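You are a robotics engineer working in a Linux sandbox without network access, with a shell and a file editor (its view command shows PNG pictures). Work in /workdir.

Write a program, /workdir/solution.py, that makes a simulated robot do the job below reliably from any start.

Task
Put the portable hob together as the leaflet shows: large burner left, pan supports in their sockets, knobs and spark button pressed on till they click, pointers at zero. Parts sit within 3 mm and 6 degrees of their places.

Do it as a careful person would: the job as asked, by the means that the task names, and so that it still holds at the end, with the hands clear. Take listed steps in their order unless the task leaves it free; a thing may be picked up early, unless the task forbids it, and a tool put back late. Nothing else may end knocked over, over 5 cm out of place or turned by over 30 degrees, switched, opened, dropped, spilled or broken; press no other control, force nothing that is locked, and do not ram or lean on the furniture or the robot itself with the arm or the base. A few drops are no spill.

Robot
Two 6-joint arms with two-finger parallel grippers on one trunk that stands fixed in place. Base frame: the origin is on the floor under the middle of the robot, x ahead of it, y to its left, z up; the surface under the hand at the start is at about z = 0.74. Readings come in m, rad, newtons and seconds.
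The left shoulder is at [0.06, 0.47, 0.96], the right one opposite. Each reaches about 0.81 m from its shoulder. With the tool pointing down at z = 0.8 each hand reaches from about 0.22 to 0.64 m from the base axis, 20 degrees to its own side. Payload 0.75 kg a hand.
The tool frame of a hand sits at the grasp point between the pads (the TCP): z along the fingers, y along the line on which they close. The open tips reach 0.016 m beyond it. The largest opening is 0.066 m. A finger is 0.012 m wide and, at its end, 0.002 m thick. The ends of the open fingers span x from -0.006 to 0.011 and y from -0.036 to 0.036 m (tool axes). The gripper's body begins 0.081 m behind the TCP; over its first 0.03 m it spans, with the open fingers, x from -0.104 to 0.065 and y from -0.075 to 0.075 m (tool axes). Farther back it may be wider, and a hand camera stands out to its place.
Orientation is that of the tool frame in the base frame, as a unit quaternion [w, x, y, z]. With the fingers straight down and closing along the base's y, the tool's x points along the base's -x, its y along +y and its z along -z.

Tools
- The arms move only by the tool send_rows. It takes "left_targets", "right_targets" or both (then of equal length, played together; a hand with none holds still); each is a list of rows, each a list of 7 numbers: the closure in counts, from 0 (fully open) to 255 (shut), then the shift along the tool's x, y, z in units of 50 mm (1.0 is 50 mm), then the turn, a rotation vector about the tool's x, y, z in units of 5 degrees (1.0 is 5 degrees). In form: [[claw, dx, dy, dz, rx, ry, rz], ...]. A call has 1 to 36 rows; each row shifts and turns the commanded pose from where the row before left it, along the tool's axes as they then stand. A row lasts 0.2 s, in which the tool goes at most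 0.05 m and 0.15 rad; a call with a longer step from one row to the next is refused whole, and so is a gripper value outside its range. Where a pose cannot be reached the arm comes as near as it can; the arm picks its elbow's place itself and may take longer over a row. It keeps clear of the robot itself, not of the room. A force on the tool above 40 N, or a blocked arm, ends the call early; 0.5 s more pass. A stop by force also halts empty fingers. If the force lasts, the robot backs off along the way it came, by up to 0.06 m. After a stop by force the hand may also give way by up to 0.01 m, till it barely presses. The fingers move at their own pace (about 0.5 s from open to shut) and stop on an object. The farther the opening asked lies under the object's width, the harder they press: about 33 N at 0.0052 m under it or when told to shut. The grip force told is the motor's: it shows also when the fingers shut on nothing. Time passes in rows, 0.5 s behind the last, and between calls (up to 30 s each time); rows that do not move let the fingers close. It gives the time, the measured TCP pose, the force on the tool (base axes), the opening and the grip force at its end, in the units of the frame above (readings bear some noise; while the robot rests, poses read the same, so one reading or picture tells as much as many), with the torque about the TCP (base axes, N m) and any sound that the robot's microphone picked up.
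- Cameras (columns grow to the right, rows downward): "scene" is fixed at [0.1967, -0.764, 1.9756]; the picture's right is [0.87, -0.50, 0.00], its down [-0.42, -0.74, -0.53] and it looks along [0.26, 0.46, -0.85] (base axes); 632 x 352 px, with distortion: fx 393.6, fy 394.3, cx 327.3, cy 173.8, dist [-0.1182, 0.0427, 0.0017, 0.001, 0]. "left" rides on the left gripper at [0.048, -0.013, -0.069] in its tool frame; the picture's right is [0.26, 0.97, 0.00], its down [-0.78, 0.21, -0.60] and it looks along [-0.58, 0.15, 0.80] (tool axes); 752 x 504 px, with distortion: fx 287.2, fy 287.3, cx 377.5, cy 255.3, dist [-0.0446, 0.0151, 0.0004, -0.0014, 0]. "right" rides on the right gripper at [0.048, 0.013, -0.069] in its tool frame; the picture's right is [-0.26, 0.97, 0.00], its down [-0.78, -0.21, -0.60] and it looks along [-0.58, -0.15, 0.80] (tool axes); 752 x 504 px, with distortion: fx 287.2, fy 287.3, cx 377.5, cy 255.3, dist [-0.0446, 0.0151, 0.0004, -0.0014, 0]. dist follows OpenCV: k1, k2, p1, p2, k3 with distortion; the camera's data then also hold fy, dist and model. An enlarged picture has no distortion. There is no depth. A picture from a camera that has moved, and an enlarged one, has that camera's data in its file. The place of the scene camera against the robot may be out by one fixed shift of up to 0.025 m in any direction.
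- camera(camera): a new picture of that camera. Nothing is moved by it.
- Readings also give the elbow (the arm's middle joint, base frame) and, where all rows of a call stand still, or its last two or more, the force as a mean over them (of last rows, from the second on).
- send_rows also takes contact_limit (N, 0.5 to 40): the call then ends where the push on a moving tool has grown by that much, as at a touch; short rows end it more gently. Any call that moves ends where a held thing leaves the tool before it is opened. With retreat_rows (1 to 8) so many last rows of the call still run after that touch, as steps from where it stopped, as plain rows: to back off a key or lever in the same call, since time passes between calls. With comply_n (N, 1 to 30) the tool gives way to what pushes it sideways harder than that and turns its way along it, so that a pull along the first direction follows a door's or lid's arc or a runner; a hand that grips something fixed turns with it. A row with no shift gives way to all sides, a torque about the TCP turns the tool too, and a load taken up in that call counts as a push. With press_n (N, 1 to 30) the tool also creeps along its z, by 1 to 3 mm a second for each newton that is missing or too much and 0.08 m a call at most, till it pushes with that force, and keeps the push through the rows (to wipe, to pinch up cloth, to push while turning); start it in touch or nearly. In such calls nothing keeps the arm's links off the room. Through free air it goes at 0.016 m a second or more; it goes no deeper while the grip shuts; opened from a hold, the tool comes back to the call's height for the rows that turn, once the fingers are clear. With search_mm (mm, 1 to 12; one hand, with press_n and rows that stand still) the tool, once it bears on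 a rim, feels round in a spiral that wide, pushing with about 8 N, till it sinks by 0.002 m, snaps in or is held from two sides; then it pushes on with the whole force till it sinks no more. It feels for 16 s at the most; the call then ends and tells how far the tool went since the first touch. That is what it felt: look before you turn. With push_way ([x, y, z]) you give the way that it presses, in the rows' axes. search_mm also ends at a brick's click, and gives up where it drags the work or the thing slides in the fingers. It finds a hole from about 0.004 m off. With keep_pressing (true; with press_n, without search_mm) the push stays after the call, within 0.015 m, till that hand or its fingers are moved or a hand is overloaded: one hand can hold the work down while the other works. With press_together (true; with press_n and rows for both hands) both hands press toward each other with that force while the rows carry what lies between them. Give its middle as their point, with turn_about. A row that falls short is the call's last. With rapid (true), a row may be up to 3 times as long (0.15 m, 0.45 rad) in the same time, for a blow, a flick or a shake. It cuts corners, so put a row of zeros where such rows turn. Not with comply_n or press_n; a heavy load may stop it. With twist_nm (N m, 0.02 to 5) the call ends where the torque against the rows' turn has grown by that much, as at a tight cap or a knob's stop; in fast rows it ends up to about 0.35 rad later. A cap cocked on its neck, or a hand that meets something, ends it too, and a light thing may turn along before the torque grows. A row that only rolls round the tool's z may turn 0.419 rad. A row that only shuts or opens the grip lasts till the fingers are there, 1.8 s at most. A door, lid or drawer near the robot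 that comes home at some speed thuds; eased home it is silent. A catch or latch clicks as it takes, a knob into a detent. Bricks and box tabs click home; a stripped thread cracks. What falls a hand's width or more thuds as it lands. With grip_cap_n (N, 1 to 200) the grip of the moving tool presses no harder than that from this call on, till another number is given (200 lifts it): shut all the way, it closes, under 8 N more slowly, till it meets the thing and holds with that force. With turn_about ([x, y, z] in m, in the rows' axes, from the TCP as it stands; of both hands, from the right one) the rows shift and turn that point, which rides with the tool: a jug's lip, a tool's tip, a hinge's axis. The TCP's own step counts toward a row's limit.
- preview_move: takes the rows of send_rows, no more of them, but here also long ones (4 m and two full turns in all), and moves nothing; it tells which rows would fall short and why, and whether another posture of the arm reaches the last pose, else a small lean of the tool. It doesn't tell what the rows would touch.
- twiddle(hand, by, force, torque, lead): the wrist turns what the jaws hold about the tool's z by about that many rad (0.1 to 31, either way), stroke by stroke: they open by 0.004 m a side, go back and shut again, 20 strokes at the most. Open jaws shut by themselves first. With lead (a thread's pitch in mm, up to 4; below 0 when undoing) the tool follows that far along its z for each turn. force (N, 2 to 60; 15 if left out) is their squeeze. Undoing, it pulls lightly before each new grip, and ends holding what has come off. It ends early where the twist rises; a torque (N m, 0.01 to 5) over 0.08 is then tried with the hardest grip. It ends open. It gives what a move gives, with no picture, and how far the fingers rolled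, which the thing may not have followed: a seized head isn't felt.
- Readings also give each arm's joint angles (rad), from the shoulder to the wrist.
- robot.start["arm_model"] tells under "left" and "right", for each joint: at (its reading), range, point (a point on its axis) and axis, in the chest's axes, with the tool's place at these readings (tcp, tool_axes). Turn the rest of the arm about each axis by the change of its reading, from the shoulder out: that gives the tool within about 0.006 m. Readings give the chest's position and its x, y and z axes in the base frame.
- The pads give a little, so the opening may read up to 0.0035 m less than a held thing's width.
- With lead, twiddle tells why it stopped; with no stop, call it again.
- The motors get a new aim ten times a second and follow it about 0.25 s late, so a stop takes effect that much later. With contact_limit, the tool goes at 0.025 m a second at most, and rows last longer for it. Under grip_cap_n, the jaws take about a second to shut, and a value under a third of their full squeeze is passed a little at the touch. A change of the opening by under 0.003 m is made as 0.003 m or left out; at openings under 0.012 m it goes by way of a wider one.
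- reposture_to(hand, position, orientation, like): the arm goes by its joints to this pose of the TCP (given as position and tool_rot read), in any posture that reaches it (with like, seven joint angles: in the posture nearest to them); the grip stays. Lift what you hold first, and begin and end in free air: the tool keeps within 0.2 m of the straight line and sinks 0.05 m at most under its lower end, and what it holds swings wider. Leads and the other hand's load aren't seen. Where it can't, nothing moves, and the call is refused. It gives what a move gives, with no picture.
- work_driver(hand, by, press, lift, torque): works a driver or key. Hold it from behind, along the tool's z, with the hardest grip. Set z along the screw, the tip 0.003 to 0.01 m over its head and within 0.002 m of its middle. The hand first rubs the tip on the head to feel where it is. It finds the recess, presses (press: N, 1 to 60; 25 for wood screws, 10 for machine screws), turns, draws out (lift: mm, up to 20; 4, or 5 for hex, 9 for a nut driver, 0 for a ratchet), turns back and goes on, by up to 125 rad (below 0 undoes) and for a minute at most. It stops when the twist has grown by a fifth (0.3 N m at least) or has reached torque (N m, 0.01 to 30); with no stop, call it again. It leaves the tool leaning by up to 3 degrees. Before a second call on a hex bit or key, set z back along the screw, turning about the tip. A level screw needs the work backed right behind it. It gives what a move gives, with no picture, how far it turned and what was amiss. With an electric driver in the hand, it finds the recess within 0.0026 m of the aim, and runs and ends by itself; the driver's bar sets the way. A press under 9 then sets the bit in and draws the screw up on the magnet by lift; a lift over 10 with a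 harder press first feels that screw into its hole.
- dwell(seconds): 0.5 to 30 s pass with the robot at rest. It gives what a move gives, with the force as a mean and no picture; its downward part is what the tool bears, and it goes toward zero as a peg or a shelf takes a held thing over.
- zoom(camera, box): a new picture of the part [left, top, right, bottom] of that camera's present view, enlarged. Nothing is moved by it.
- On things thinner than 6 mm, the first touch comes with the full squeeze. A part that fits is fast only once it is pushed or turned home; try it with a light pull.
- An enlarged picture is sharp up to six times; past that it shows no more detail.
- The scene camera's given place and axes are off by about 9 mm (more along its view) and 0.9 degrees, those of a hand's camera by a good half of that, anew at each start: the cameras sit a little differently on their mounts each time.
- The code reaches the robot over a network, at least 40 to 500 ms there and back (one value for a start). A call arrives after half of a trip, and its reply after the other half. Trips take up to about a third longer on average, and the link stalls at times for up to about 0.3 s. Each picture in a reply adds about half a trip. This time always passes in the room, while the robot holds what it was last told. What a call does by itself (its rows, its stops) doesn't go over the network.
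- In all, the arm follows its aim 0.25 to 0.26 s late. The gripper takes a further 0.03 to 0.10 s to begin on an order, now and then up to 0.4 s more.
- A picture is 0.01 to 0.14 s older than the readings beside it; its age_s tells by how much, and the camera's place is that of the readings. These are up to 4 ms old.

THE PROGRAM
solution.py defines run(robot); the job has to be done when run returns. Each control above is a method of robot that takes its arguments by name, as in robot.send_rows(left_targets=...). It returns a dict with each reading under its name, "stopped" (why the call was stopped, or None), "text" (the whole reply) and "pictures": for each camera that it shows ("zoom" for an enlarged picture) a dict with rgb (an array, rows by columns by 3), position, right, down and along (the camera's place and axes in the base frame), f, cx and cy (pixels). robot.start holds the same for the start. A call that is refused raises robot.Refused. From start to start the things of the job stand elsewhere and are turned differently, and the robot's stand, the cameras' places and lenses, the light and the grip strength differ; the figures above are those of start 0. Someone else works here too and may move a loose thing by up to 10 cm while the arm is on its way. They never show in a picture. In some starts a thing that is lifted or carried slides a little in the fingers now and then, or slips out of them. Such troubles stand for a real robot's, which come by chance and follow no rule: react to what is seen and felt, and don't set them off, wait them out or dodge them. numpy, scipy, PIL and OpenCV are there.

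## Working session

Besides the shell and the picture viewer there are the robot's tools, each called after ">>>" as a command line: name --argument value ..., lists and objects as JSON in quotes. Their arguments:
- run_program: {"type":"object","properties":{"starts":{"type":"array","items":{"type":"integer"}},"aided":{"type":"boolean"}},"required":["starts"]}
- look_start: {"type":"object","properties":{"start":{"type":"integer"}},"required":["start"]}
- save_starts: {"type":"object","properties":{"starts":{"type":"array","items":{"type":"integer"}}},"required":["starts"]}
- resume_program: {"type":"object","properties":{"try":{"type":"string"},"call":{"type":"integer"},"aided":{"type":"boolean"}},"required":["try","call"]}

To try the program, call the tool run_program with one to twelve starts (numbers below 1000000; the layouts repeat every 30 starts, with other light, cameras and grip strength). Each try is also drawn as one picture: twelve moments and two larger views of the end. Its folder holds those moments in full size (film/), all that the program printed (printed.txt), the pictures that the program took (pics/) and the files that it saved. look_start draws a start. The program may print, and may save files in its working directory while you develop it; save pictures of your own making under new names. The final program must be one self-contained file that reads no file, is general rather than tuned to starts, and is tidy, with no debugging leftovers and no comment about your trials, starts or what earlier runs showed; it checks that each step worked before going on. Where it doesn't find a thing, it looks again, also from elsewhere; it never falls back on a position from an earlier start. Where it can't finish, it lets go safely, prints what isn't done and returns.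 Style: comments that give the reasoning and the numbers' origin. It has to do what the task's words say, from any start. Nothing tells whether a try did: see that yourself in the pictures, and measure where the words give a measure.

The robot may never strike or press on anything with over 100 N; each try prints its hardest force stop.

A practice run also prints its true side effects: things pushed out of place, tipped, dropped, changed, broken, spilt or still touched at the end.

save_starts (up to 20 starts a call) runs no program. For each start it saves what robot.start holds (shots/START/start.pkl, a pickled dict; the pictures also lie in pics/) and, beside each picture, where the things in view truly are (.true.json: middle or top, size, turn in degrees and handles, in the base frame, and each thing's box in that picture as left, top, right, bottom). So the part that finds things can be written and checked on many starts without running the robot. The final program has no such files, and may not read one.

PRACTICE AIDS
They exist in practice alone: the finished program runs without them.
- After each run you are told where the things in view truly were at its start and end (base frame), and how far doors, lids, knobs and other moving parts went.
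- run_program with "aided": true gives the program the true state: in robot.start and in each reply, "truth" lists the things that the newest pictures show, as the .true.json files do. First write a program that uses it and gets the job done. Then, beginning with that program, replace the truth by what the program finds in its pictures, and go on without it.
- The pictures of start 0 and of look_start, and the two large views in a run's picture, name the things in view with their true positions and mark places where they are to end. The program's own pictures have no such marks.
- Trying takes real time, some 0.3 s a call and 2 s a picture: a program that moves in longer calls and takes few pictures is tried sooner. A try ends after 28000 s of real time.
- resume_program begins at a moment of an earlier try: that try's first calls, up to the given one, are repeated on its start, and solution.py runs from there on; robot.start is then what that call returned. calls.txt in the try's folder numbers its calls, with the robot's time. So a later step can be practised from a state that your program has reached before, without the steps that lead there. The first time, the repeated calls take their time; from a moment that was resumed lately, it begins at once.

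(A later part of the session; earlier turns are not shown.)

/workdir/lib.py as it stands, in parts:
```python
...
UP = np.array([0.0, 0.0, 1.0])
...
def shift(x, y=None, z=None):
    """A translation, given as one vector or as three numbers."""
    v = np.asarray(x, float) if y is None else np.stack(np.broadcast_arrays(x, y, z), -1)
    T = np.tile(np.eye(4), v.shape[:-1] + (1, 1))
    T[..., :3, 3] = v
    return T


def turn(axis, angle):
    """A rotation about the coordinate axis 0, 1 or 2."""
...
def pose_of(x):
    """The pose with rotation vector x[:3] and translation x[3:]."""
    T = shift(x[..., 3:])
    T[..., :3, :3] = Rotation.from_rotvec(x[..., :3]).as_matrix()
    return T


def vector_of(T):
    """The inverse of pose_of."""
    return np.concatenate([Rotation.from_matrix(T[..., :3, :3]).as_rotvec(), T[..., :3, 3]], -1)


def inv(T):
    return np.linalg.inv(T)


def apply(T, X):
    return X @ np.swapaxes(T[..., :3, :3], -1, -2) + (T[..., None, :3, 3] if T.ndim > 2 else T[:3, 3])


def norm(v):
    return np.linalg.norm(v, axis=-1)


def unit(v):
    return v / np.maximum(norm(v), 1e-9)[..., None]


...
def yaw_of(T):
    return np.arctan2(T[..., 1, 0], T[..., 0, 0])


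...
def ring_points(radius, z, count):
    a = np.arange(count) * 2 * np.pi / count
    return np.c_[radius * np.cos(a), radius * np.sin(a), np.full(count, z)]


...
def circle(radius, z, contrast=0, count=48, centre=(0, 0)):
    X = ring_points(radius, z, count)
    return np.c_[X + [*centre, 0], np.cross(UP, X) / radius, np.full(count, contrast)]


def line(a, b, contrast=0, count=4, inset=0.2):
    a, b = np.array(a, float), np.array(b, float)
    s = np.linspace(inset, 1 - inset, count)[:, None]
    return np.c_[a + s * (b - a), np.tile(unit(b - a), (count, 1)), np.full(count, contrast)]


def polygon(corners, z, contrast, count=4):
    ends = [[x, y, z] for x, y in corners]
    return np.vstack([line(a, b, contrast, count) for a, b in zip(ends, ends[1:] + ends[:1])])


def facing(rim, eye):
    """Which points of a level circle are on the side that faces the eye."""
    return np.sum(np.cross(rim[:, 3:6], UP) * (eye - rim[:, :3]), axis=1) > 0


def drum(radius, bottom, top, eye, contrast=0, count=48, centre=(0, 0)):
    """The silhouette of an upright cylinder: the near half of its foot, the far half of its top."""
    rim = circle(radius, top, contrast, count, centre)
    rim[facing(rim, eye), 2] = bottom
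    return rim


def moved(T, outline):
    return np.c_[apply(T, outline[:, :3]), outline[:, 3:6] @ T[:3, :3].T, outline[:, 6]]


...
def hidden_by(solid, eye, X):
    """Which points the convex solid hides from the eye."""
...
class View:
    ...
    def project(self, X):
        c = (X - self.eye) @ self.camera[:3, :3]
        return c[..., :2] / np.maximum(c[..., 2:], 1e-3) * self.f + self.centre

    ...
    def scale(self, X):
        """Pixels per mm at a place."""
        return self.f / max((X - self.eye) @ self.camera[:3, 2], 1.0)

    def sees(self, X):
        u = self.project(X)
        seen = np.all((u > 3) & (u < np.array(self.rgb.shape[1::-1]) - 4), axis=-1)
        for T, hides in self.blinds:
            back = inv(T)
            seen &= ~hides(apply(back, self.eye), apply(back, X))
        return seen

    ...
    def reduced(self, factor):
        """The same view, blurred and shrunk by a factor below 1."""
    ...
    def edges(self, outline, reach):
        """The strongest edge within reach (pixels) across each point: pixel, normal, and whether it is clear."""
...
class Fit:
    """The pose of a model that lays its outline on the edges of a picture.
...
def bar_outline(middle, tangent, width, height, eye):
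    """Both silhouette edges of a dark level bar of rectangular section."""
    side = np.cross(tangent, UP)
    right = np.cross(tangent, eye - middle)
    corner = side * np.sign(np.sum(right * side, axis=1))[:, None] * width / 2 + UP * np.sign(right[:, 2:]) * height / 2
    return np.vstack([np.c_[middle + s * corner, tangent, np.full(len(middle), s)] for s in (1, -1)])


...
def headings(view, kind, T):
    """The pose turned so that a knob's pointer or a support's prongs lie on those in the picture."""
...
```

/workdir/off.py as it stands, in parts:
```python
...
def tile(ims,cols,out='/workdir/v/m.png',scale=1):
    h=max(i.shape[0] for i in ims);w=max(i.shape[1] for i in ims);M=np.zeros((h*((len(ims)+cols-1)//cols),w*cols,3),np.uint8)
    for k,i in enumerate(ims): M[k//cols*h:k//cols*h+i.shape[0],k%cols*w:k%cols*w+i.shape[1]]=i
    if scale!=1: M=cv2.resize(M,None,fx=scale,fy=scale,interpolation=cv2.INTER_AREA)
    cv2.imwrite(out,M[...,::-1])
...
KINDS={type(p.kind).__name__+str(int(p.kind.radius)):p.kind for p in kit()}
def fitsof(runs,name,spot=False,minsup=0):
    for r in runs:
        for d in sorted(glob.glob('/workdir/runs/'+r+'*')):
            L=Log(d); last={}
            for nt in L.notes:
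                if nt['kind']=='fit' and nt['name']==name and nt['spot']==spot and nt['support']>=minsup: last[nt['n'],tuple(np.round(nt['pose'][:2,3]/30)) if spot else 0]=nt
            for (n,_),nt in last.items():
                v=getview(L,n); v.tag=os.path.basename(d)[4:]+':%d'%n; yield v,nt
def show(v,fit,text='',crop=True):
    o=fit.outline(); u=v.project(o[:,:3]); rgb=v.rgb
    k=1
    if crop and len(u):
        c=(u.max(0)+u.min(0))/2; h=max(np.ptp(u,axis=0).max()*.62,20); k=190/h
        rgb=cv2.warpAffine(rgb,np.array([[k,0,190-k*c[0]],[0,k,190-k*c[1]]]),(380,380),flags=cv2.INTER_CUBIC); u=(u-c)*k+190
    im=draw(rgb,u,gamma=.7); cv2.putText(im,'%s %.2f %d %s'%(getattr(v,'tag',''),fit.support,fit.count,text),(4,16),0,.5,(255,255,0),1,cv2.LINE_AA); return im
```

View /workdir/v/m.png

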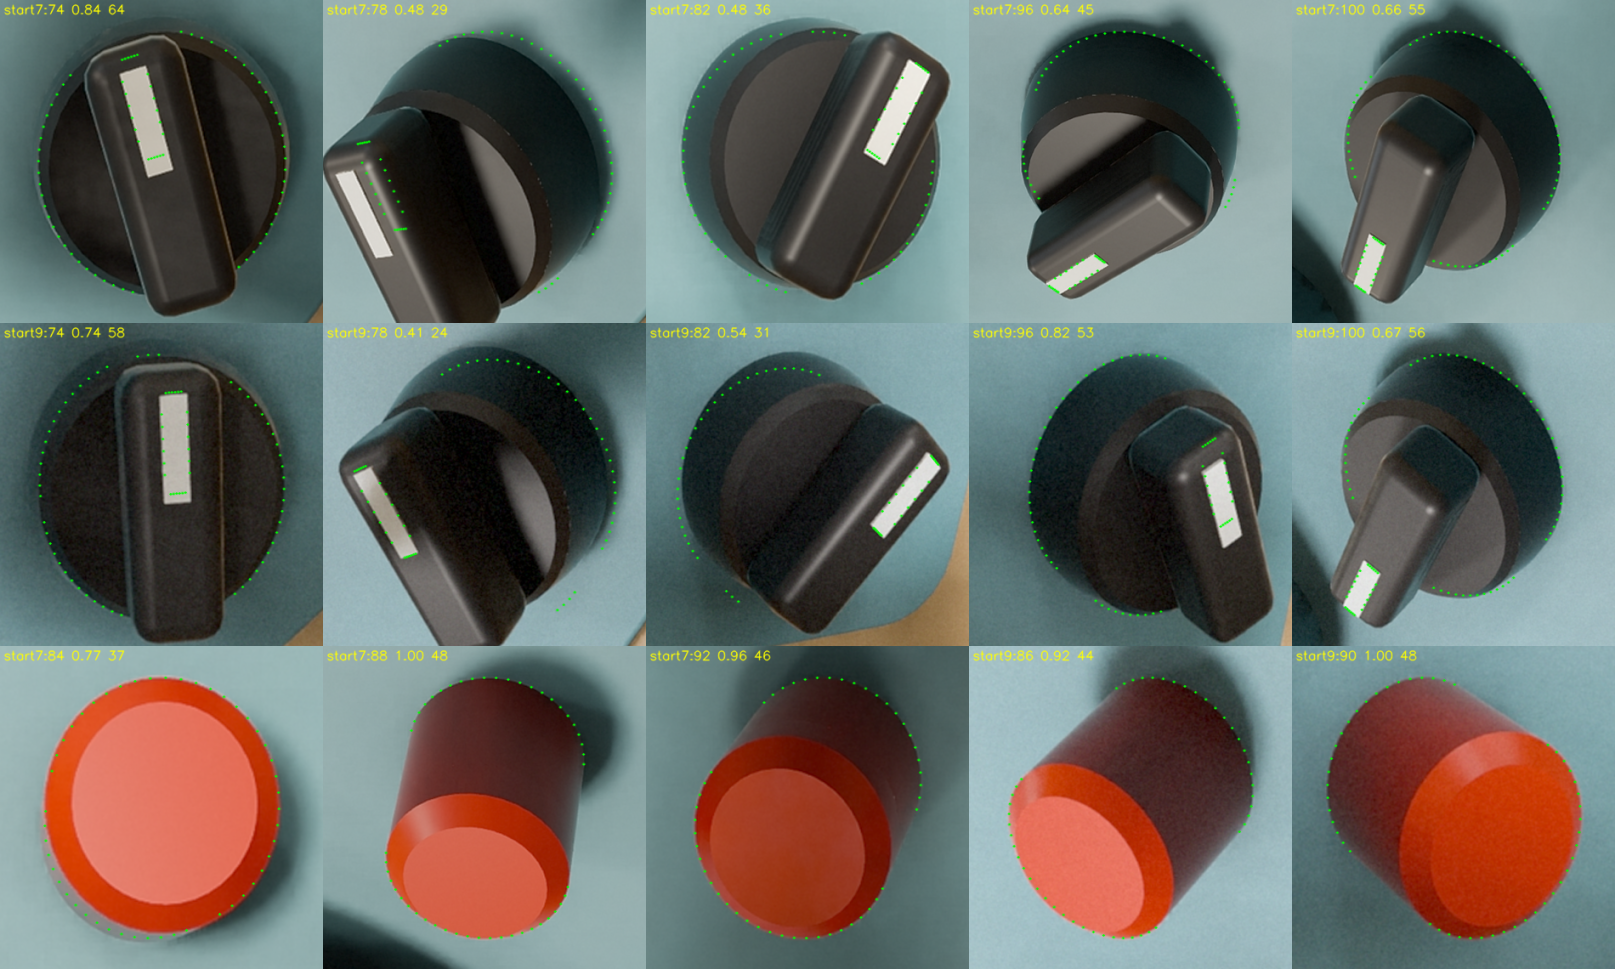

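```bash
cd /workdir && cat >> off.py <<'E'
def bundle(items,shape,x0,level,yaw=False,sharp=3,rounds=3,names=None,zs=1.):
    """items: (view,start); shape(x,eye)->outline with fixed length or (outline,mask)"""
    from scipy.sparse import lil_matrix
    x=np.array(x0,float); items=[(v.reduced(sharp/v.scale(T[:3,3])),shift(T[0,3],T[1,3],level)@turn(2,yaw_of(T))) for v,T in items]
    sig=np.array([.006,.006,.1 if yaw else 1e-3,5,5,zs])
    def sh(x,e):
        o=shape(x,e); return o if isinstance(o,tuple) else (o,np.ones(len(o),bool))
    for r in range(rounds):
        fits=[Fit(v,lambda e:(lambda o,m:o[m])(*sh(x,e)),T,sig*[1,1,.5,.6,.6,1]) for v,T in items]; data=[]
        for (v,T),f in zip(items,fits):
            if f.support<(.3 if r==0 else .5): continue
            e=apply(inv(f.pose),v.eye); o,m=sh(x,e); o=moved(f.pose,o); m=m&v.sees(o[:,:3]); pix,n,c=v.edges(o[m],4 if r==0 else 2.5); m[m]=c; data.append((v,T,vector_of(inv(T)@f.pose),e,m,pix[c],n[c]))
        def res(y):
            out=[]
            for i,(v,T,_,e,m,pix,n) in enumerate(data):
                p=y[len(x)+6*i:][:6]; out+=[np.sum((v.project(apply(T@pose_of(p),sh(y[:len(x)],e)[0][m,:3]))-pix)*n,1),p/sig*.6]
            return np.concatenate(out)
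        S=lil_matrix((sum(d[4].sum()+6 for d in data),len(x)+6*len(data))); S[:,:len(x)]=1; k=0
        for i,d in enumerate(data): n=d[4].sum()+6; S[k:k+n,len(x)+6*i:len(x)+6*i+6]=1; k+=n
        s=least_squares(res,np.r_[x,np.concatenate([d[2] for d in data])],jac_sparsity=S,loss='soft_l1',f_scale=.5,x_scale='jac',max_nfev=25); x=s.x[:len(x)]
    print(' '.join('%s=%.2f'%a for a in zip(names.split(),x)),'| views',len(data),'med %.2f'%np.median(np.abs(s.fun)),'sup',np.round(np.percentile([f.support for f in fits],[0,25,50]),2),'z sd %.2f'%np.std(s.x[len(x)+5::6]))
    return x,[(v,f) for (v,T),f in zip(items,fits)]
def items(name,runs=['014']): return [(v,nt['pose'] if nt['support']>.6 else nt['start']) for v,nt in fitsof(runs,name)]
E
cat > t2.py <<'E'
from off import *
ims=[]
def knob(x,e):
    r0,r1,h,r2,h2,a,b,w,top=x
    lo,hi=circle(r0,0,1,72),circle(r1,h,1,72); near=facing(circle(17,0,1,72),e); foot=np.where(near[:,None],lo,hi)
    disc=circle(r2,h2,0,48)
    bar=np.array([[1,0,0,18],[-1,0,0,18],[0,1,0,6.5],[0,-1,0,6.5],[0,0,1,28],[0,0,-1,-13]])
    o=np.vstack([foot,disc,polygon([(a,-w),(b,-w),(b,w),(a,w)],top,-1,8)]); m=~hidden_by(bar,e,o[:,:3]); m[-32:]=True
    return o,m
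it=[(v,headings(v,KINDS['Knob18'],T)) for v,T in items('Knob18')]
x,f=bundle(it,knob,[17,17,14,15.5,16,3,15,1.5,27],748,True,names='r0 r1 h r2 h2 a b w top',rounds=4); ims+=[show(*a) for a in f[1::4]]
def button(x,e): return np.vstack([drum(x[0],0,x[1],e,0,48),circle(x[2],x[3],0,32)])
x,f=bundle(items('Button9'),button,[9,16,7,18],748,names='r h r2 h2')
for R in(22,29):
    x,f=bundle(items('Head%d'%R),lambda x,e:np.vstack([circle(x[0],33,0,64),circle(x[1],33,0,48),circle(x[2],x[3],1,32)]),[R,R-3,8,27],749,names='R r2 hole z'); ims+=[show(*a) for a in f[:9:4]][:3 if R==22 else 2]
tile(ims,5,scale=.85)
E
time python t2.py
```

```text
r0=17.88 r1=16.28 h=12.73 r2=15.75 h2=15.44 a=1.89 b=13.57 w=1.62 top=27.71 | views 16 med 0.21 sup [0.3  0.56 0.76] z sd 1.15
r=8.90 h=16.26 r2=7.01 h2=18.29 | views 10 med 0.12 sup [0.85 0.88 0.91] z sd 0.86
R=21.82 r2=18.80 hole=7.86 z=26.37 | views 10 med 0.08 sup [0.92 0.95 0.97] z sd 0.22
R=28.79 r2=25.75 hole=7.86 z=26.37 | views 10 med 0.09 sup [0.92 0.97 0.98] z sd 0.48
real	0m59.984s
user	0m59.097s
sys	0m0.633s
```

View /workdir/v/m.png

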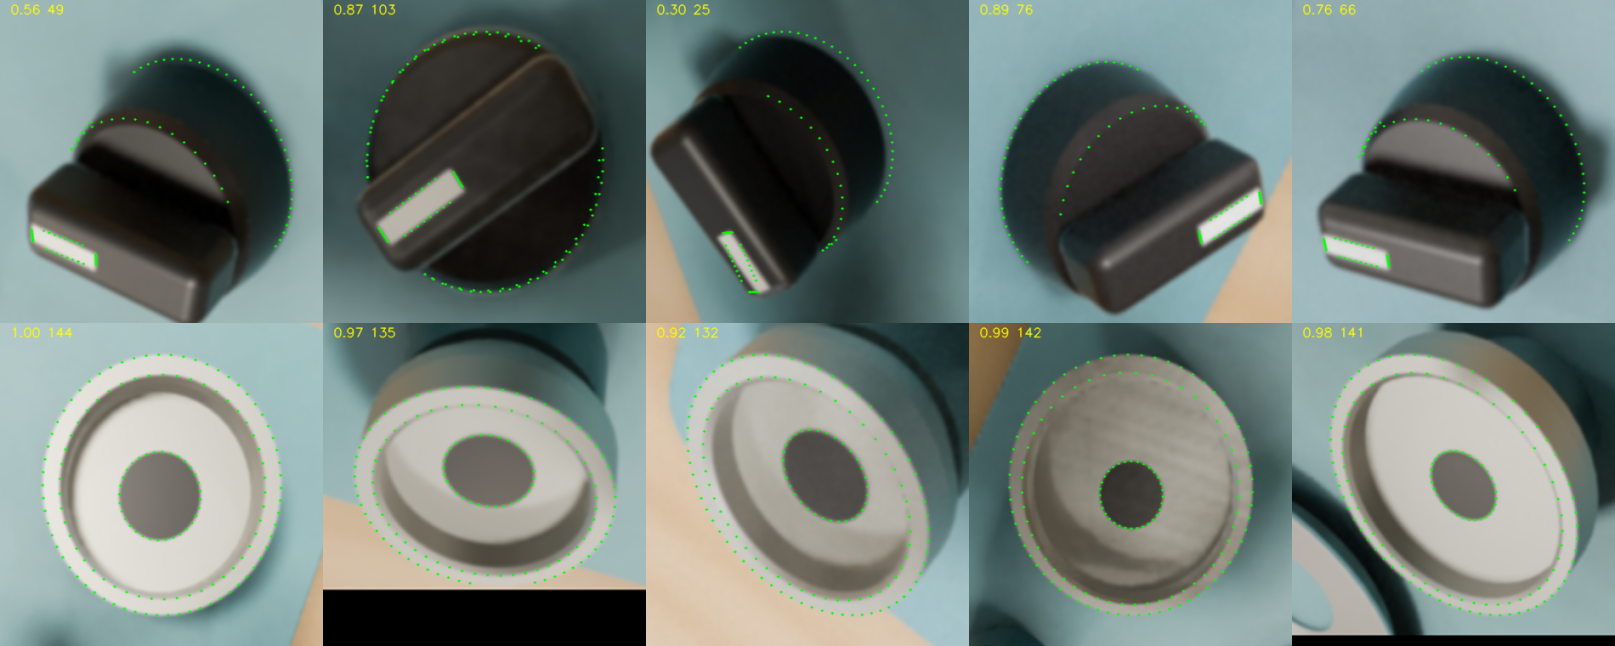

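```bash
cd /workdir && cat > t2.py <<'E'
from off import *
ims=[]
def knob(x,e):
    r0,r1,h,r2,h2,a,b,w,top=x
    lo,hi=circle(r0,0,1,72),circle(r1,h,1,72); out=np.cross(lo[:,3:6],UP); near=np.sum((out+UP*.13)*(e-circle(18,0,1,72)[:,:3]),1)>0; foot=np.where(near[:,None],lo,hi)
    disc=circle(r2,h2,0,48)
    bar=np.array([[1,0,0,17],[-1,0,0,17],[0,1,0,6.5],[0,-1,0,6.5],[0,0,1,28],[0,0,-1,-13]])
    o=np.vstack([foot,disc,polygon([(a,-w),(b,-w),(b,w),(a,w)],top,-1,8)]); m=~hidden_by(bar,e,o[:,:3]); m[-32:]=True
    return o,m
it=[(v,headings(v,KINDS['Knob18'],T)) for v,T in items('Knob18')]
x,f=bundle(it,knob,[18,16.3,12.5,14.8,14,2.5,14,1.6,27.2],748,True,names='r0 r1 h r2 h2 a b w top',rounds=4); ims+=[show(*a) for a in f[1::4]]
for R,B in((22,12),(29,19)):
    x,f=bundle(items('Ring%d'%R),lambda x,e:np.vstack([circle(x[0],16,0,72),circle(x[1],x[2],0,48)]),[R-.8,B+.8,16],748,names='R bore z',sharp=1.3); ims+=[show(v0[0],a[1]) for v0,a in list(zip(items('Ring%d'%R),f))[:9:4]][:3 if R==22 else 2]
for R in(22,29):
    x,f=bundle(items('Cap%d'%R),lambda x,e:drum(x[0],x[1],x[2],e,1,96),[R,5,10.5],748,names='R lo hi'); ims+=[show(*a) for a in f[:9:4]][:3 if R==22 else 2]
tile(ims,5,scale=.85)
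E
time python t2.py
```

```text
r0=17.81 r1=16.13 h=12.67 r2=15.24 h2=14.73 a=2.01 b=13.70 w=1.63 top=27.47 | views 17 med 0.19 sup [0.24 0.66 0.78] z sd 0.86
R=21.28 bore=12.68 z=15.30 | views 10 med 0.26 sup [0.83 0.86 0.92] z sd 0.52
R=28.12 bore=19.61 z=15.58 | views 10 med 0.43 sup [0.54 0.83 0.84] z sd 0.56
R=22.26 lo=3.78 hi=10.07 | views 5 med 0.08 sup [0.05 0.09 0.42] z sd 0.42
R=28.70 lo=6.91 hi=11.68 | views 10 med 0.13 sup [0.53 0.72 0.74] z sd 0.50
real	0m49.369s
user	0m49.221s
sys	0m0.644s
```

View /workdir/v/m.png

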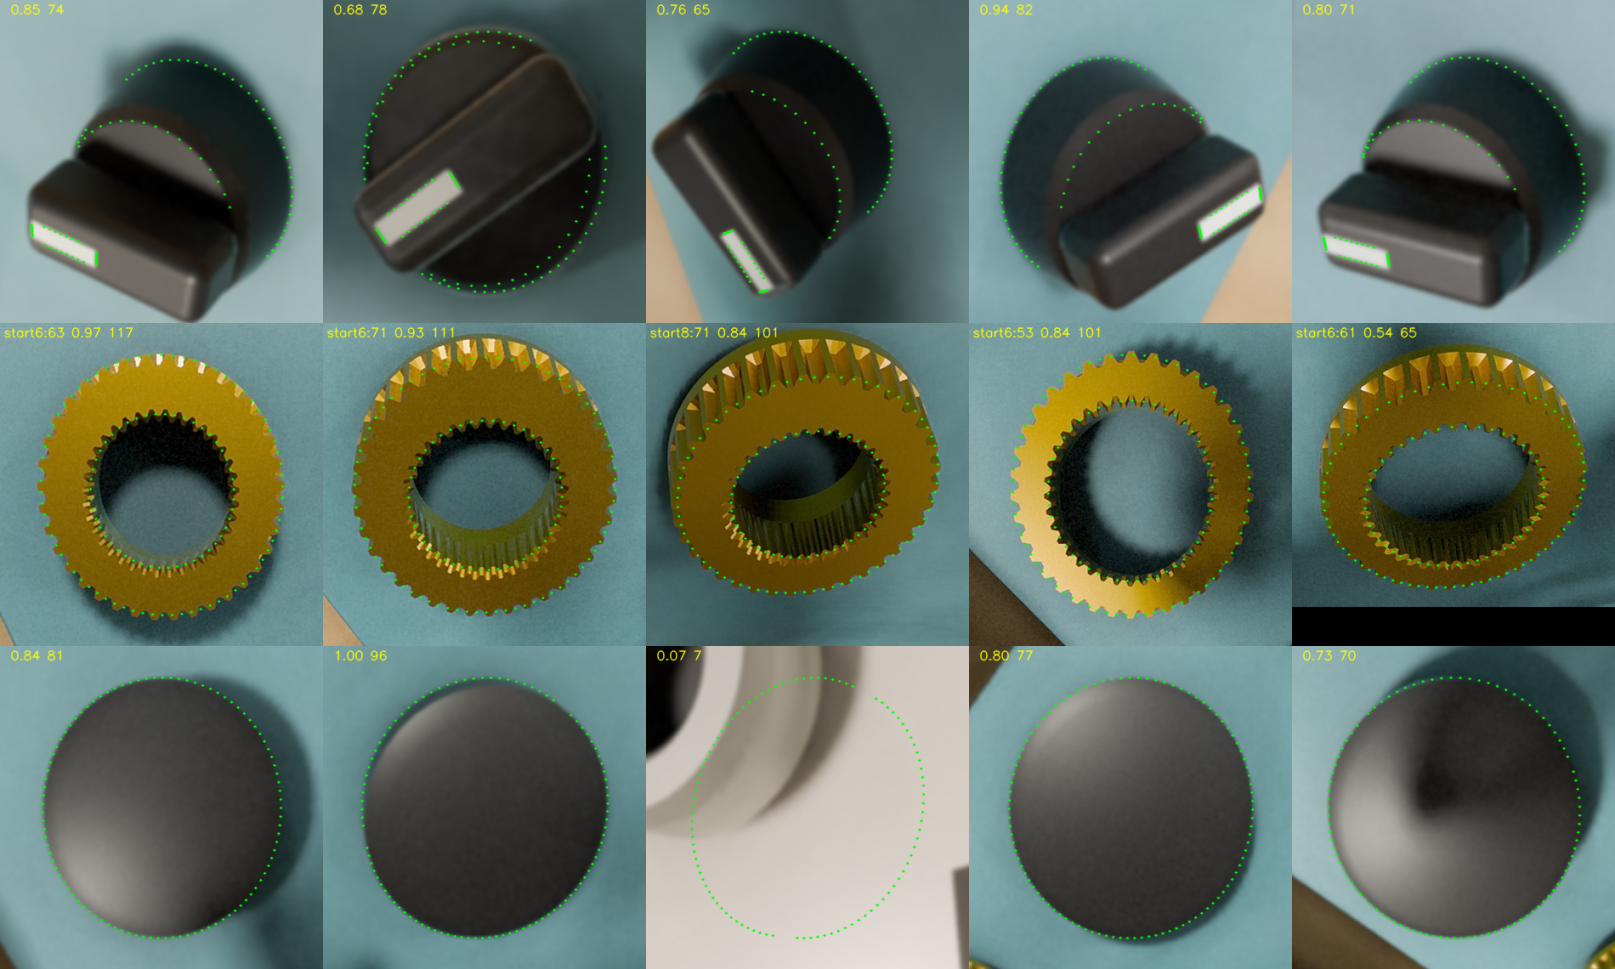

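```bash
cd /workdir && cat > t2.py <<'E'
from off import *
ims=[]
for R in(22,29):
    it=[a for a in items('Cap%d'%R) if a[1][2,3]<770]
    x,f=bundle(it,lambda x,e:drum(R,x[0],x[1],e,0,96),[5,10.5],748,names='lo hi',zs=2)
def sup(x,eye):
    R,hz,hw,hh,pz,pw,ph,LR,lr=x
    hoop=circle(R,hz,0,72); hoop=hoop[np.abs(circle(68,0,0,72)[:,:2]).min(axis=1)>8]
    bars=[bar_outline(hoop[:,:3],hoop[:,3:6],hw,hh,eye)]; m=[np.ones(len(bars[0]),bool)]
    for out in ring_points(1,0,4):
        prong=line(36*out+pz*UP,65*out+pz*UP,0,8,0.1); bars.append(bar_outline(prong[:,:3],prong[:,3:6],pw,ph,eye)); m.append(np.ones(16,bool))
        leg=np.vstack([line(LR*out+a*UP,LR*out+b*UP,0,5,0.1) for a,b in((1,20),(30,54))]); right=lr*unit(np.cross(UP,eye-68*out))
        bars+=[leg+[*(s*right),0,0,0,s] for s in(1,-1)]; m.append(np.full(20,eye[2]<5*norm((eye-68*out)[:2])))
    return np.vstack(bars),np.concatenate(m)
x,f=bundle(items('Support71'),sup,[68,25,6,6,59,5,6,68,3],748,True,names='R hz hw hh pz pw ph LR lr')
ims=[show(*a,crop=False) for a in f[1:9:2]]
tile(ims,2,scale=1)
E
time python t2.py
```

```text
lo=5.82 hi=11.53 | views 5 med 0.07 sup [0.72 0.82 0.92] z sd 0.53
lo=5.11 hi=10.51 | views 10 med 0.10 sup [0.7  0.74 0.82] z sd 0.52
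R=67.87 hz=22.46 hw=6.00 hh=5.88 pz=57.49 pw=4.72 ph=6.94 LR=67.99 lr=2.88 | views 10 med 0.17 sup [0.75 0.78 0.79] z sd 1.13
real	0m39.747s
user	0m38.944s
sys	0m1.194s
```

View /workdir/v/m.png

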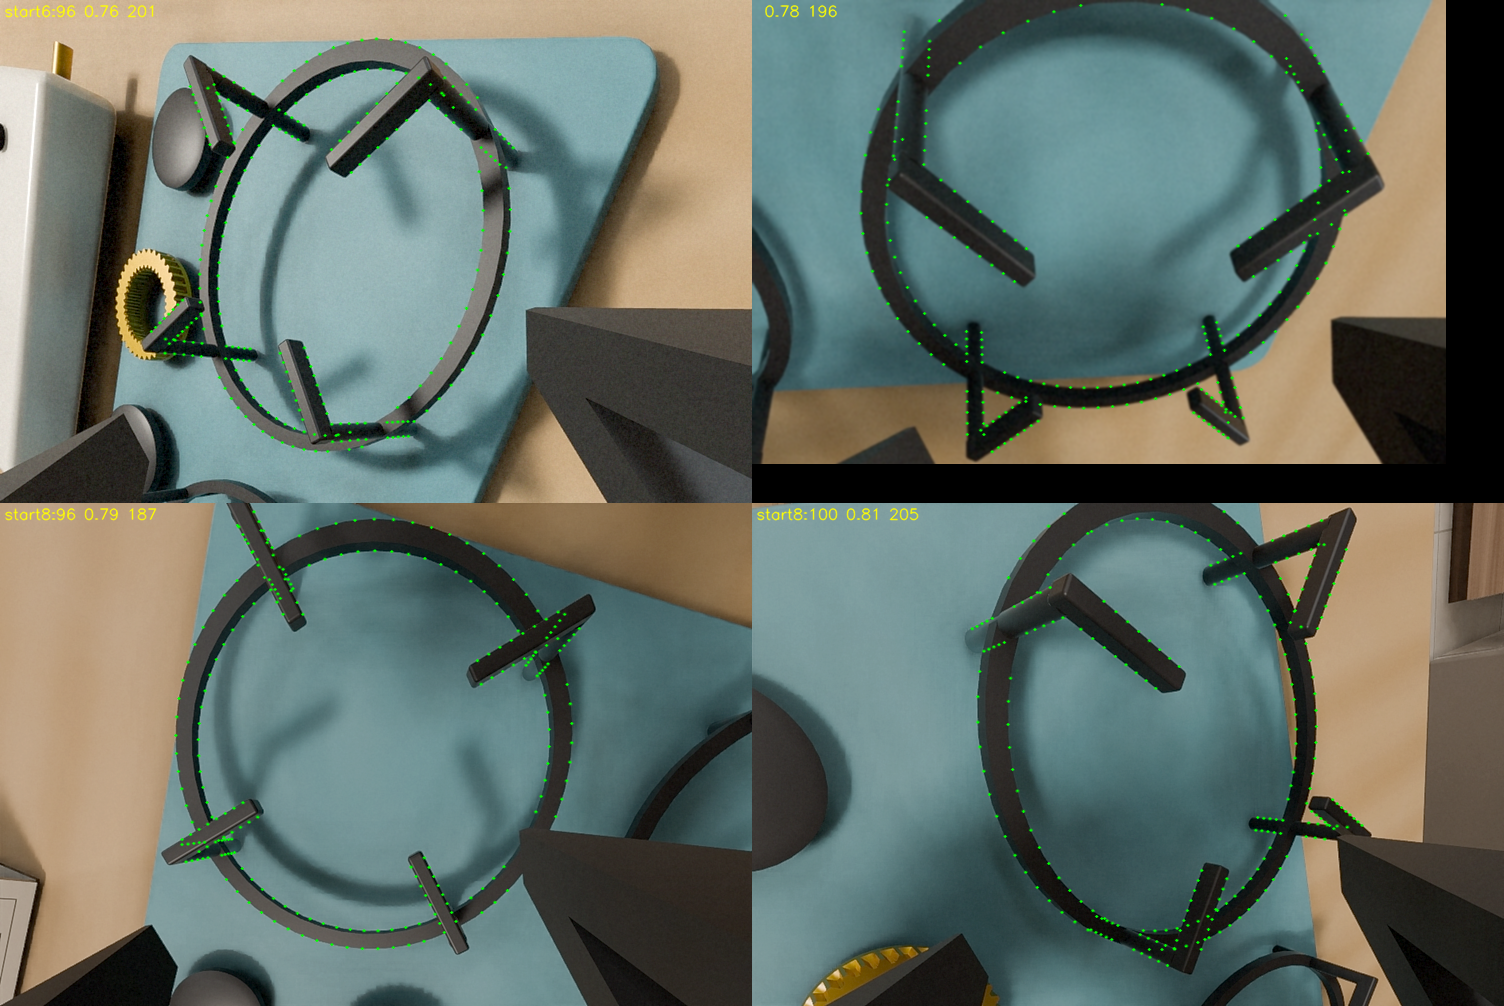

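```bash
cd /workdir && ls && wc -l src/*.py && cat src/a_geom.py src/b_view.py
```

```text
a1.py
a2.py
a3.py
a4.py
ba.py
ba2.py
build.py
cal.py
cal0_left.pkl
cal0_right.pkl
dev
fing.py
geo.py
harness.py
lib.py
mock.py
mont.py
mounts.py
off.py
ov.py
pics
runs
shots
solution.py
src
start0
study.pkl
study.py
study2.py
t.py
t2.py
tab.py
v
views.pkl
views2.pkl
x1.py
x2.py
x3.py
x4.py
x5.py
xall.py
   92 src/a_geom.py
  231 src/b_view.py
  107 src/c_hob.py
  257 src/c_parts.py
   41 src/d_hand.py
  263 src/e_arm.py
  127 src/f_room.py
  256 src/g_job.py
 1374 total
import copy
from functools import partial

import cv2
import numpy as np
from scipy import ndimage
from scipy.optimize import least_squares
from scipy.spatial.transform import Rotation

DEG = np.pi / 180
UP = np.array([0.0, 0.0, 1.0])
FULL_OPENING = 66.0


# ---------------------------------------------------------------- geometry
# Lengths are in mm, angles in rad, poses are 4 x 4 matrices (or stacks of them).

def shift(x, y=None, z=None):
    """A translation, given as one vector or as three numbers."""
    v = np.asarray(x, float) if y is None else np.stack(np.broadcast_arrays(x, y, z), -1)
    T = np.tile(np.eye(4), v.shape[:-1] + (1, 1))
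    T[..., :3, 3] = v
    return T


def turn(axis, angle):
    """A rotation about the coordinate axis 0, 1 or 2."""
    i, j = (axis + 1) % 3, (axis + 2) % 3
    T = np.tile(np.eye(4), np.shape(angle) + (1, 1))
    T[..., i, i] = T[..., j, j] = np.cos(angle)
    T[..., j, i] = np.sin(angle)
    T[..., i, j] = -np.sin(angle)
    return T


def pose_of(x):
    """The pose with rotation vector x[:3] and translation x[3:]."""
    T = shift(x[..., 3:])
    T[..., :3, :3] = Rotation.from_rotvec(x[..., :3]).as_matrix()
    return T


def vector_of(T):
    """The inverse of pose_of."""
    return np.concatenate([Rotation.from_matrix(T[..., :3, :3]).as_rotvec(), T[..., :3, 3]], -1)


def inv(T):
    return np.linalg.inv(T)


def apply(T, X):
    return X @ np.swapaxes(T[..., :3, :3], -1, -2) + (T[..., None, :3, 3] if T.ndim > 2 else T[:3, 3])


def norm(v):
    return np.linalg.norm(v, axis=-1)


def unit(v):
    return v / np.maximum(norm(v), 1e-9)[..., None]


def wrap(angle, period=2 * np.pi):
    return (angle + period / 2) % period - period / 2


def yaw_of(T):
    return np.arctan2(T[..., 1, 0], T[..., 0, 0])


def tilt_of(T):
    return np.arccos(np.clip(T[..., 2, 2], -1, 1))


def upright(T):
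    """The same place and heading, without tilt."""
    return shift(T[..., :3, 3]) @ turn(2, yaw_of(T))


def leaning(azimuth, lean, roll=0.0):
    """Fingers down, leaning toward the azimuth. Roll 0 puts the camera on the side the hand comes from."""
    return turn(2, azimuth) @ turn(1, np.pi - lean) @ turn(2, roll)


def grid(*axes):
    return np.stack(np.meshgrid(*axes, indexing='ij'), -1).reshape(-1, len(axes))


def ring_points(radius, z, count):
    a = np.arange(count) * 2 * np.pi / count
    return np.c_[radius * np.cos(a), radius * np.sin(a), np.full(count, z)]


# ---------------------------------------------------------------- outlines and pictures
# An outline is an array with one row per edge point: place (3), tangent (3), contrast (1).
# Contrast +1: as the camera sees it, the picture is darker to the left of the tangent (inside a
# loop that runs anticlockwise); -1: lighter there; 0: either.

def circle(radius, z, contrast=0, count=48, centre=(0, 0)):
    X = ring_points(radius, z, count)
    return np.c_[X + [*centre, 0], np.cross(UP, X) / radius, np.full(count, contrast)]


def line(a, b, contrast=0, count=4, inset=0.2):
    a, b = np.array(a, float), np.array(b, float)
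    s = np.linspace(inset, 1 - inset, count)[:, None]
    return np.c_[a + s * (b - a), np.tile(unit(b - a), (count, 1)), np.full(count, contrast)]


def polygon(corners, z, contrast, count=4):
    ends = [[x, y, z] for x, y in corners]
    return np.vstack([line(a, b, contrast, count) for a, b in zip(ends, ends[1:] + ends[:1])])


def facing(rim, eye):
    """Which points of a level circle are on the side that faces the eye."""
    return np.sum(np.cross(rim[:, 3:6], UP) * (eye - rim[:, :3]), axis=1) > 0


def drum(radius, bottom, top, eye, contrast=0, count=48, centre=(0, 0)):
    """The silhouette of an upright cylinder: the near half of its foot, the far half of its top."""
    rim = circle(radius, top, contrast, count, centre)
    rim[facing(rim, eye), 2] = bottom
    return rim


def moved(T, outline):
    return np.c_[apply(T, outline[:, :3]), outline[:, 3:6] @ T[:3, :3].T, outline[:, 6]]


def prism(radius, bottom, top):
    """A cylinder as a convex solid: rows (n, d) with n . x <= d inside."""
    sides = np.c_[ring_points(1, 0, 16), np.full(16, radius)]
    return np.vstack([sides, [0, 0, 1, top], [0, 0, -1, -bottom]])


def hidden_by(solid, eye, X):
    """Which points the convex solid hides from the eye."""
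    rate = (X - eye) @ solid[:, :3].T
    meet = (solid[:, 3] - solid[:, :3] @ eye) / np.where(np.abs(rate) < 1e-9, 1e-9, rate)
    enter = np.where(rate <= -1e-9, meet, 0).max(-1)
    leave = np.where(rate > -1e-9, meet, 1).min(-1)
    return np.maximum(enter, 0) < np.minimum(leave, 1)


def slope_of(rgb, blur):
    """The gradient of the colour that changes most, scaled to length 1 at clear edges and 0 in the grain."""
    smooth = cv2.GaussianBlur(rgb, (0, 0), blur)
    g = np.stack([cv2.Sobel(smooth, cv2.CV_32F, 1, 0), cv2.Sobel(smooth, cv2.CV_32F, 0, 1)], -1)
    best = np.argmax(np.sum(g * g, axis=-1), axis=-1)
    step = np.take_along_axis(g, best[..., None, None], axis=2)[:, :, 0] * (blur * 2.5 / 8)    # in grey levels
    return np.float32(step / (norm(step) + 15)[..., None])


class View:
    """An undistorted picture, the pose of its camera and the things that block its sight."""

    def __init__(self, picture, camera, blinds=()):
        self.rgb = picture['rgb'].astype(np.float32)
        self.f = picture['f']
        self.centre = np.array([picture['cx'], picture['cy']]) - 0.5   # pixel 0 has its middle at 0.5
        self.camera, self.eye = camera, camera[:3, 3]
        self.blinds = list(blinds)                                     # pairs of a pose and hides(eye, points)
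        self.slopes = {}

    def behind(self, blinds):
        """The same view with more things in the way."""
        view = copy.copy(self)
        view.blinds = self.blinds + blinds
        return view

    def project(self, X):
        c = (X - self.eye) @ self.camera[:3, :3]
        return c[..., :2] / np.maximum(c[..., 2:], 1e-3) * self.f + self.centre

    def rays(self, pixels):
        return np.c_[(pixels - self.centre) / self.f, np.ones(len(pixels))] @ self.camera[:3, :3].T

    def on_level(self, pixels, z):
        rays = self.rays(pixels)
        return self.eye + rays * ((z - self.eye[2]) / np.minimum(rays[:, 2:], -1e-3))

    def scale(self, X):
        """Pixels per mm at a place."""
        return self.f / max((X - self.eye) @ self.camera[:3, 2], 1.0)

    def sees(self, X):
        u = self.project(X)
        seen = np.all((u > 3) & (u < np.array(self.rgb.shape[1::-1]) - 4), axis=-1)
        for T, hides in self.blinds:
            back = inv(T)
            seen &= ~hides(apply(back, self.eye), apply(back, X))
        return seen

    def sample(self, pixels, image=None):
        image = self.rgb if image is None else image
        flat = np.clip(pixels, -9, 9999).reshape(-1, pixels.shape[-2], 2).astype(np.float32)
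        found = cv2.remap(image, flat, None, cv2.INTER_LINEAR, borderMode=cv2.BORDER_REPLICATE)
        return found.reshape(pixels.shape[:-1] + image.shape[2:])

    def colours(self, X):
        """The colours at those of the points that are in sight."""
        X = X[self.sees(X)]
        return self.sample(self.project(X)) if len(X) else np.zeros((0, 3))

    def normals(self, outline):
        """Where an outline lies in the picture, and the direction to the right of each tangent."""
        u = self.project(outline[:, :3])
        t = unit(self.project(outline[:, :3] + 0.01 * outline[:, 3:6]) - u)
        return u, np.c_[-t[:, 1], t[:, 0]]

    def reduced(self, factor):
        """The same view, blurred and shrunk by a factor below 1."""
        if factor >= 1:
            return self
        rgb = cv2.GaussianBlur(self.rgb, (0, 0), 1 / factor)
        rgb = cv2.warpAffine(rgb, np.diag([factor, factor, 0])[:2], tuple(int(n * factor) for n in rgb.shape[1::-1]))
        cx, cy = self.centre * factor + 0.5
        return View({'rgb': rgb, 'f': self.f * factor, 'cx': cx, 'cy': cy}, self.camera, self.blinds)

    def slope(self, blur):
        blur = max(round(blur * 2) / 2, 1.0)
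        if blur not in self.slopes:
            self.slopes[blur] = slope_of(self.rgb, blur)
        return self.slopes[blur]

    def match(self, outline, motions, blur):
        """How well the outline lies on edges of the picture (0 to 1) after each of the motions."""
        _, normal = self.normals(outline)
        g = self.sample(self.project(apply(motions, outline[:, :3])), self.slope(blur))
        along = np.sum(g * normal, axis=-1)
        across = np.abs(g[..., 0] * normal[:, 1] - g[..., 1] * normal[:, 0])
        return np.mean(np.where(outline[:, 6] == 0, np.abs(along), along * outline[:, 6]) - across, axis=1)

    def edges(self, outline, reach):
        """The strongest edge within reach (pixels) across each point: pixel, normal, and whether it is clear."""
        u, normal = self.normals(outline)
        steps = np.arange(-np.ceil(reach) - 3, np.ceil(reach) + 3.1, 0.5)
        along = np.c_[normal[:, 1], -normal[:, 0]]
        path = u[:, None] + normal[:, None] * steps[:, None]
        profile = sum(self.sample(path + k * along[:, None]) for k in (-1, 0, 1)) / 3
        g = ndimage.gaussian_filter1d(profile, 1.8, axis=1, order=1, mode='nearest') * 2
        contrast = outline[:, 6:]
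        g = np.where(contrast == 0, np.sqrt(np.mean(g * g, axis=2)), g.mean(axis=2) * contrast)
        peak = (g[:, 6:-6] >= g[:, 5:-7]) & (g[:, 6:-6] >= g[:, 7:-5])
        k = 6 + np.argmax(g[:, 6:-6] * peak / (1 + (steps[6:-6] / reach) ** 2), axis=1)
        before, top, after = (g[np.arange(len(u)), k + d] for d in (-1, 0, 1))
        offset = steps[k] + 0.25 * (before - after) / np.minimum(before - 2 * top + after, -1e-6)
        clear = (top > 1.5) & (top >= before) & (top >= after)
        return u + normal * offset[:, None], normal, clear


class Fit:
    """The pose of a model that lays its outline on the edges of a picture.

    model(eye) gives the outline in the model's frame. The start pose is trusted as far as sigma says
    (three turns and three shifts in the axes of the frame `about`, by default the model's own), and
    up to twice as far is searched. `support` is the share of the outline in sight that lies on edges.
    """

    EDGE_NOISE = 0.6   # pixels; neighbouring points share their errors, so more than their scatter

    def __init__(self, view, model, start, sigma, about=None, search=True):
        self.view, self.model = view, model
        self.frame = first = start if about is None else about
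        self.in_frame = inv(first) @ start
        self.support, self.count, self.information = 0.0, 0, np.zeros((6, 6))
        if search:
            self._search(2 * np.array(sigma, float))
        for reach in (5, 3, 2, 2):
            self._refine(first, np.array(sigma, float), reach)

    @property
    def pose(self):
        return self.frame @ self.in_frame

    def outline(self):
        outline = moved(self.pose, self.model(apply(inv(self.pose), self.view.eye)))
        return outline[self.view.sees(outline[:, :3])]

    def _rates(self, own, normal):
        """How far points of the frame move across their edges, in pixels, with each turn and shift."""
        to_camera = inv(self.view.camera) @ self.frame
        c = apply(to_camera, own)
        push = np.c_[normal, -np.sum(normal * c[:, :2], axis=1) / c[:, 2]] * (self.view.f / c[:, 2:]) @ to_camera[:3, :3]
        return np.c_[np.cross(own, push), push]

    def _search(self, span):
        """Coarse to fine: each round tries a grid of up to 2500 poses, evenly spaced in the picture."""
        for _ in range(6):
            outline = self.outline()
            outline = outline[::1 + len(outline) // 160]
            if len(outline) < 12:
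                return
            rates = self._rates(apply(inv(self.frame), outline[:, :3]), self.view.normals(outline)[1])
            pixels = span * np.sqrt(np.mean(rates ** 2, axis=0))
            step = 1.5
            while np.prod(2 * np.round(pixels / step) + 1) > 2500:
                step *= 1.1
            counts = np.round(pixels / step).astype(int)
            frames = self.frame @ pose_of(grid(*[np.arange(-n, n + 1) * s / max(n, 1) for s, n in zip(span, counts)]))
            self.frame = frames[np.argmax(self.view.match(outline, frames @ inv(self.frame), 0.7 * step))]
            if step < 2:
                return
            span = span * np.minimum(1, 1.2 * step / np.maximum(pixels, 1e-9))

    def _refine(self, first, sigma, reach):
        view, outline = self.view, self.outline()
        if len(outline) < 12:
            self.support, self.count = 0.0, 0
            return
        pixel, normal, clear = view.edges(outline, reach)
        own = apply(inv(self.frame), outline[:, :3])
        for _ in range(3):
            miss = np.sum((view.project(apply(self.frame, own)) - pixel) * normal, axis=1)
            J = self._rates(own, normal)
            weight = clear / (1 + (miss / (0.4 * reach)) ** 2) ** 2 / self.EDGE_NOISE ** 2
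            self.information = J.T @ (J * weight[:, None])
            gradient = J.T @ (weight * miss) + vector_of(inv(first) @ self.frame) / sigma ** 2
            self.frame = self.frame @ pose_of(-np.linalg.solve(self.information + np.diag(sigma ** -2), gradient))
        self.count = int(np.sum(clear & (np.abs(miss) < 1.0)))
        self.support = self.count / len(outline)
```

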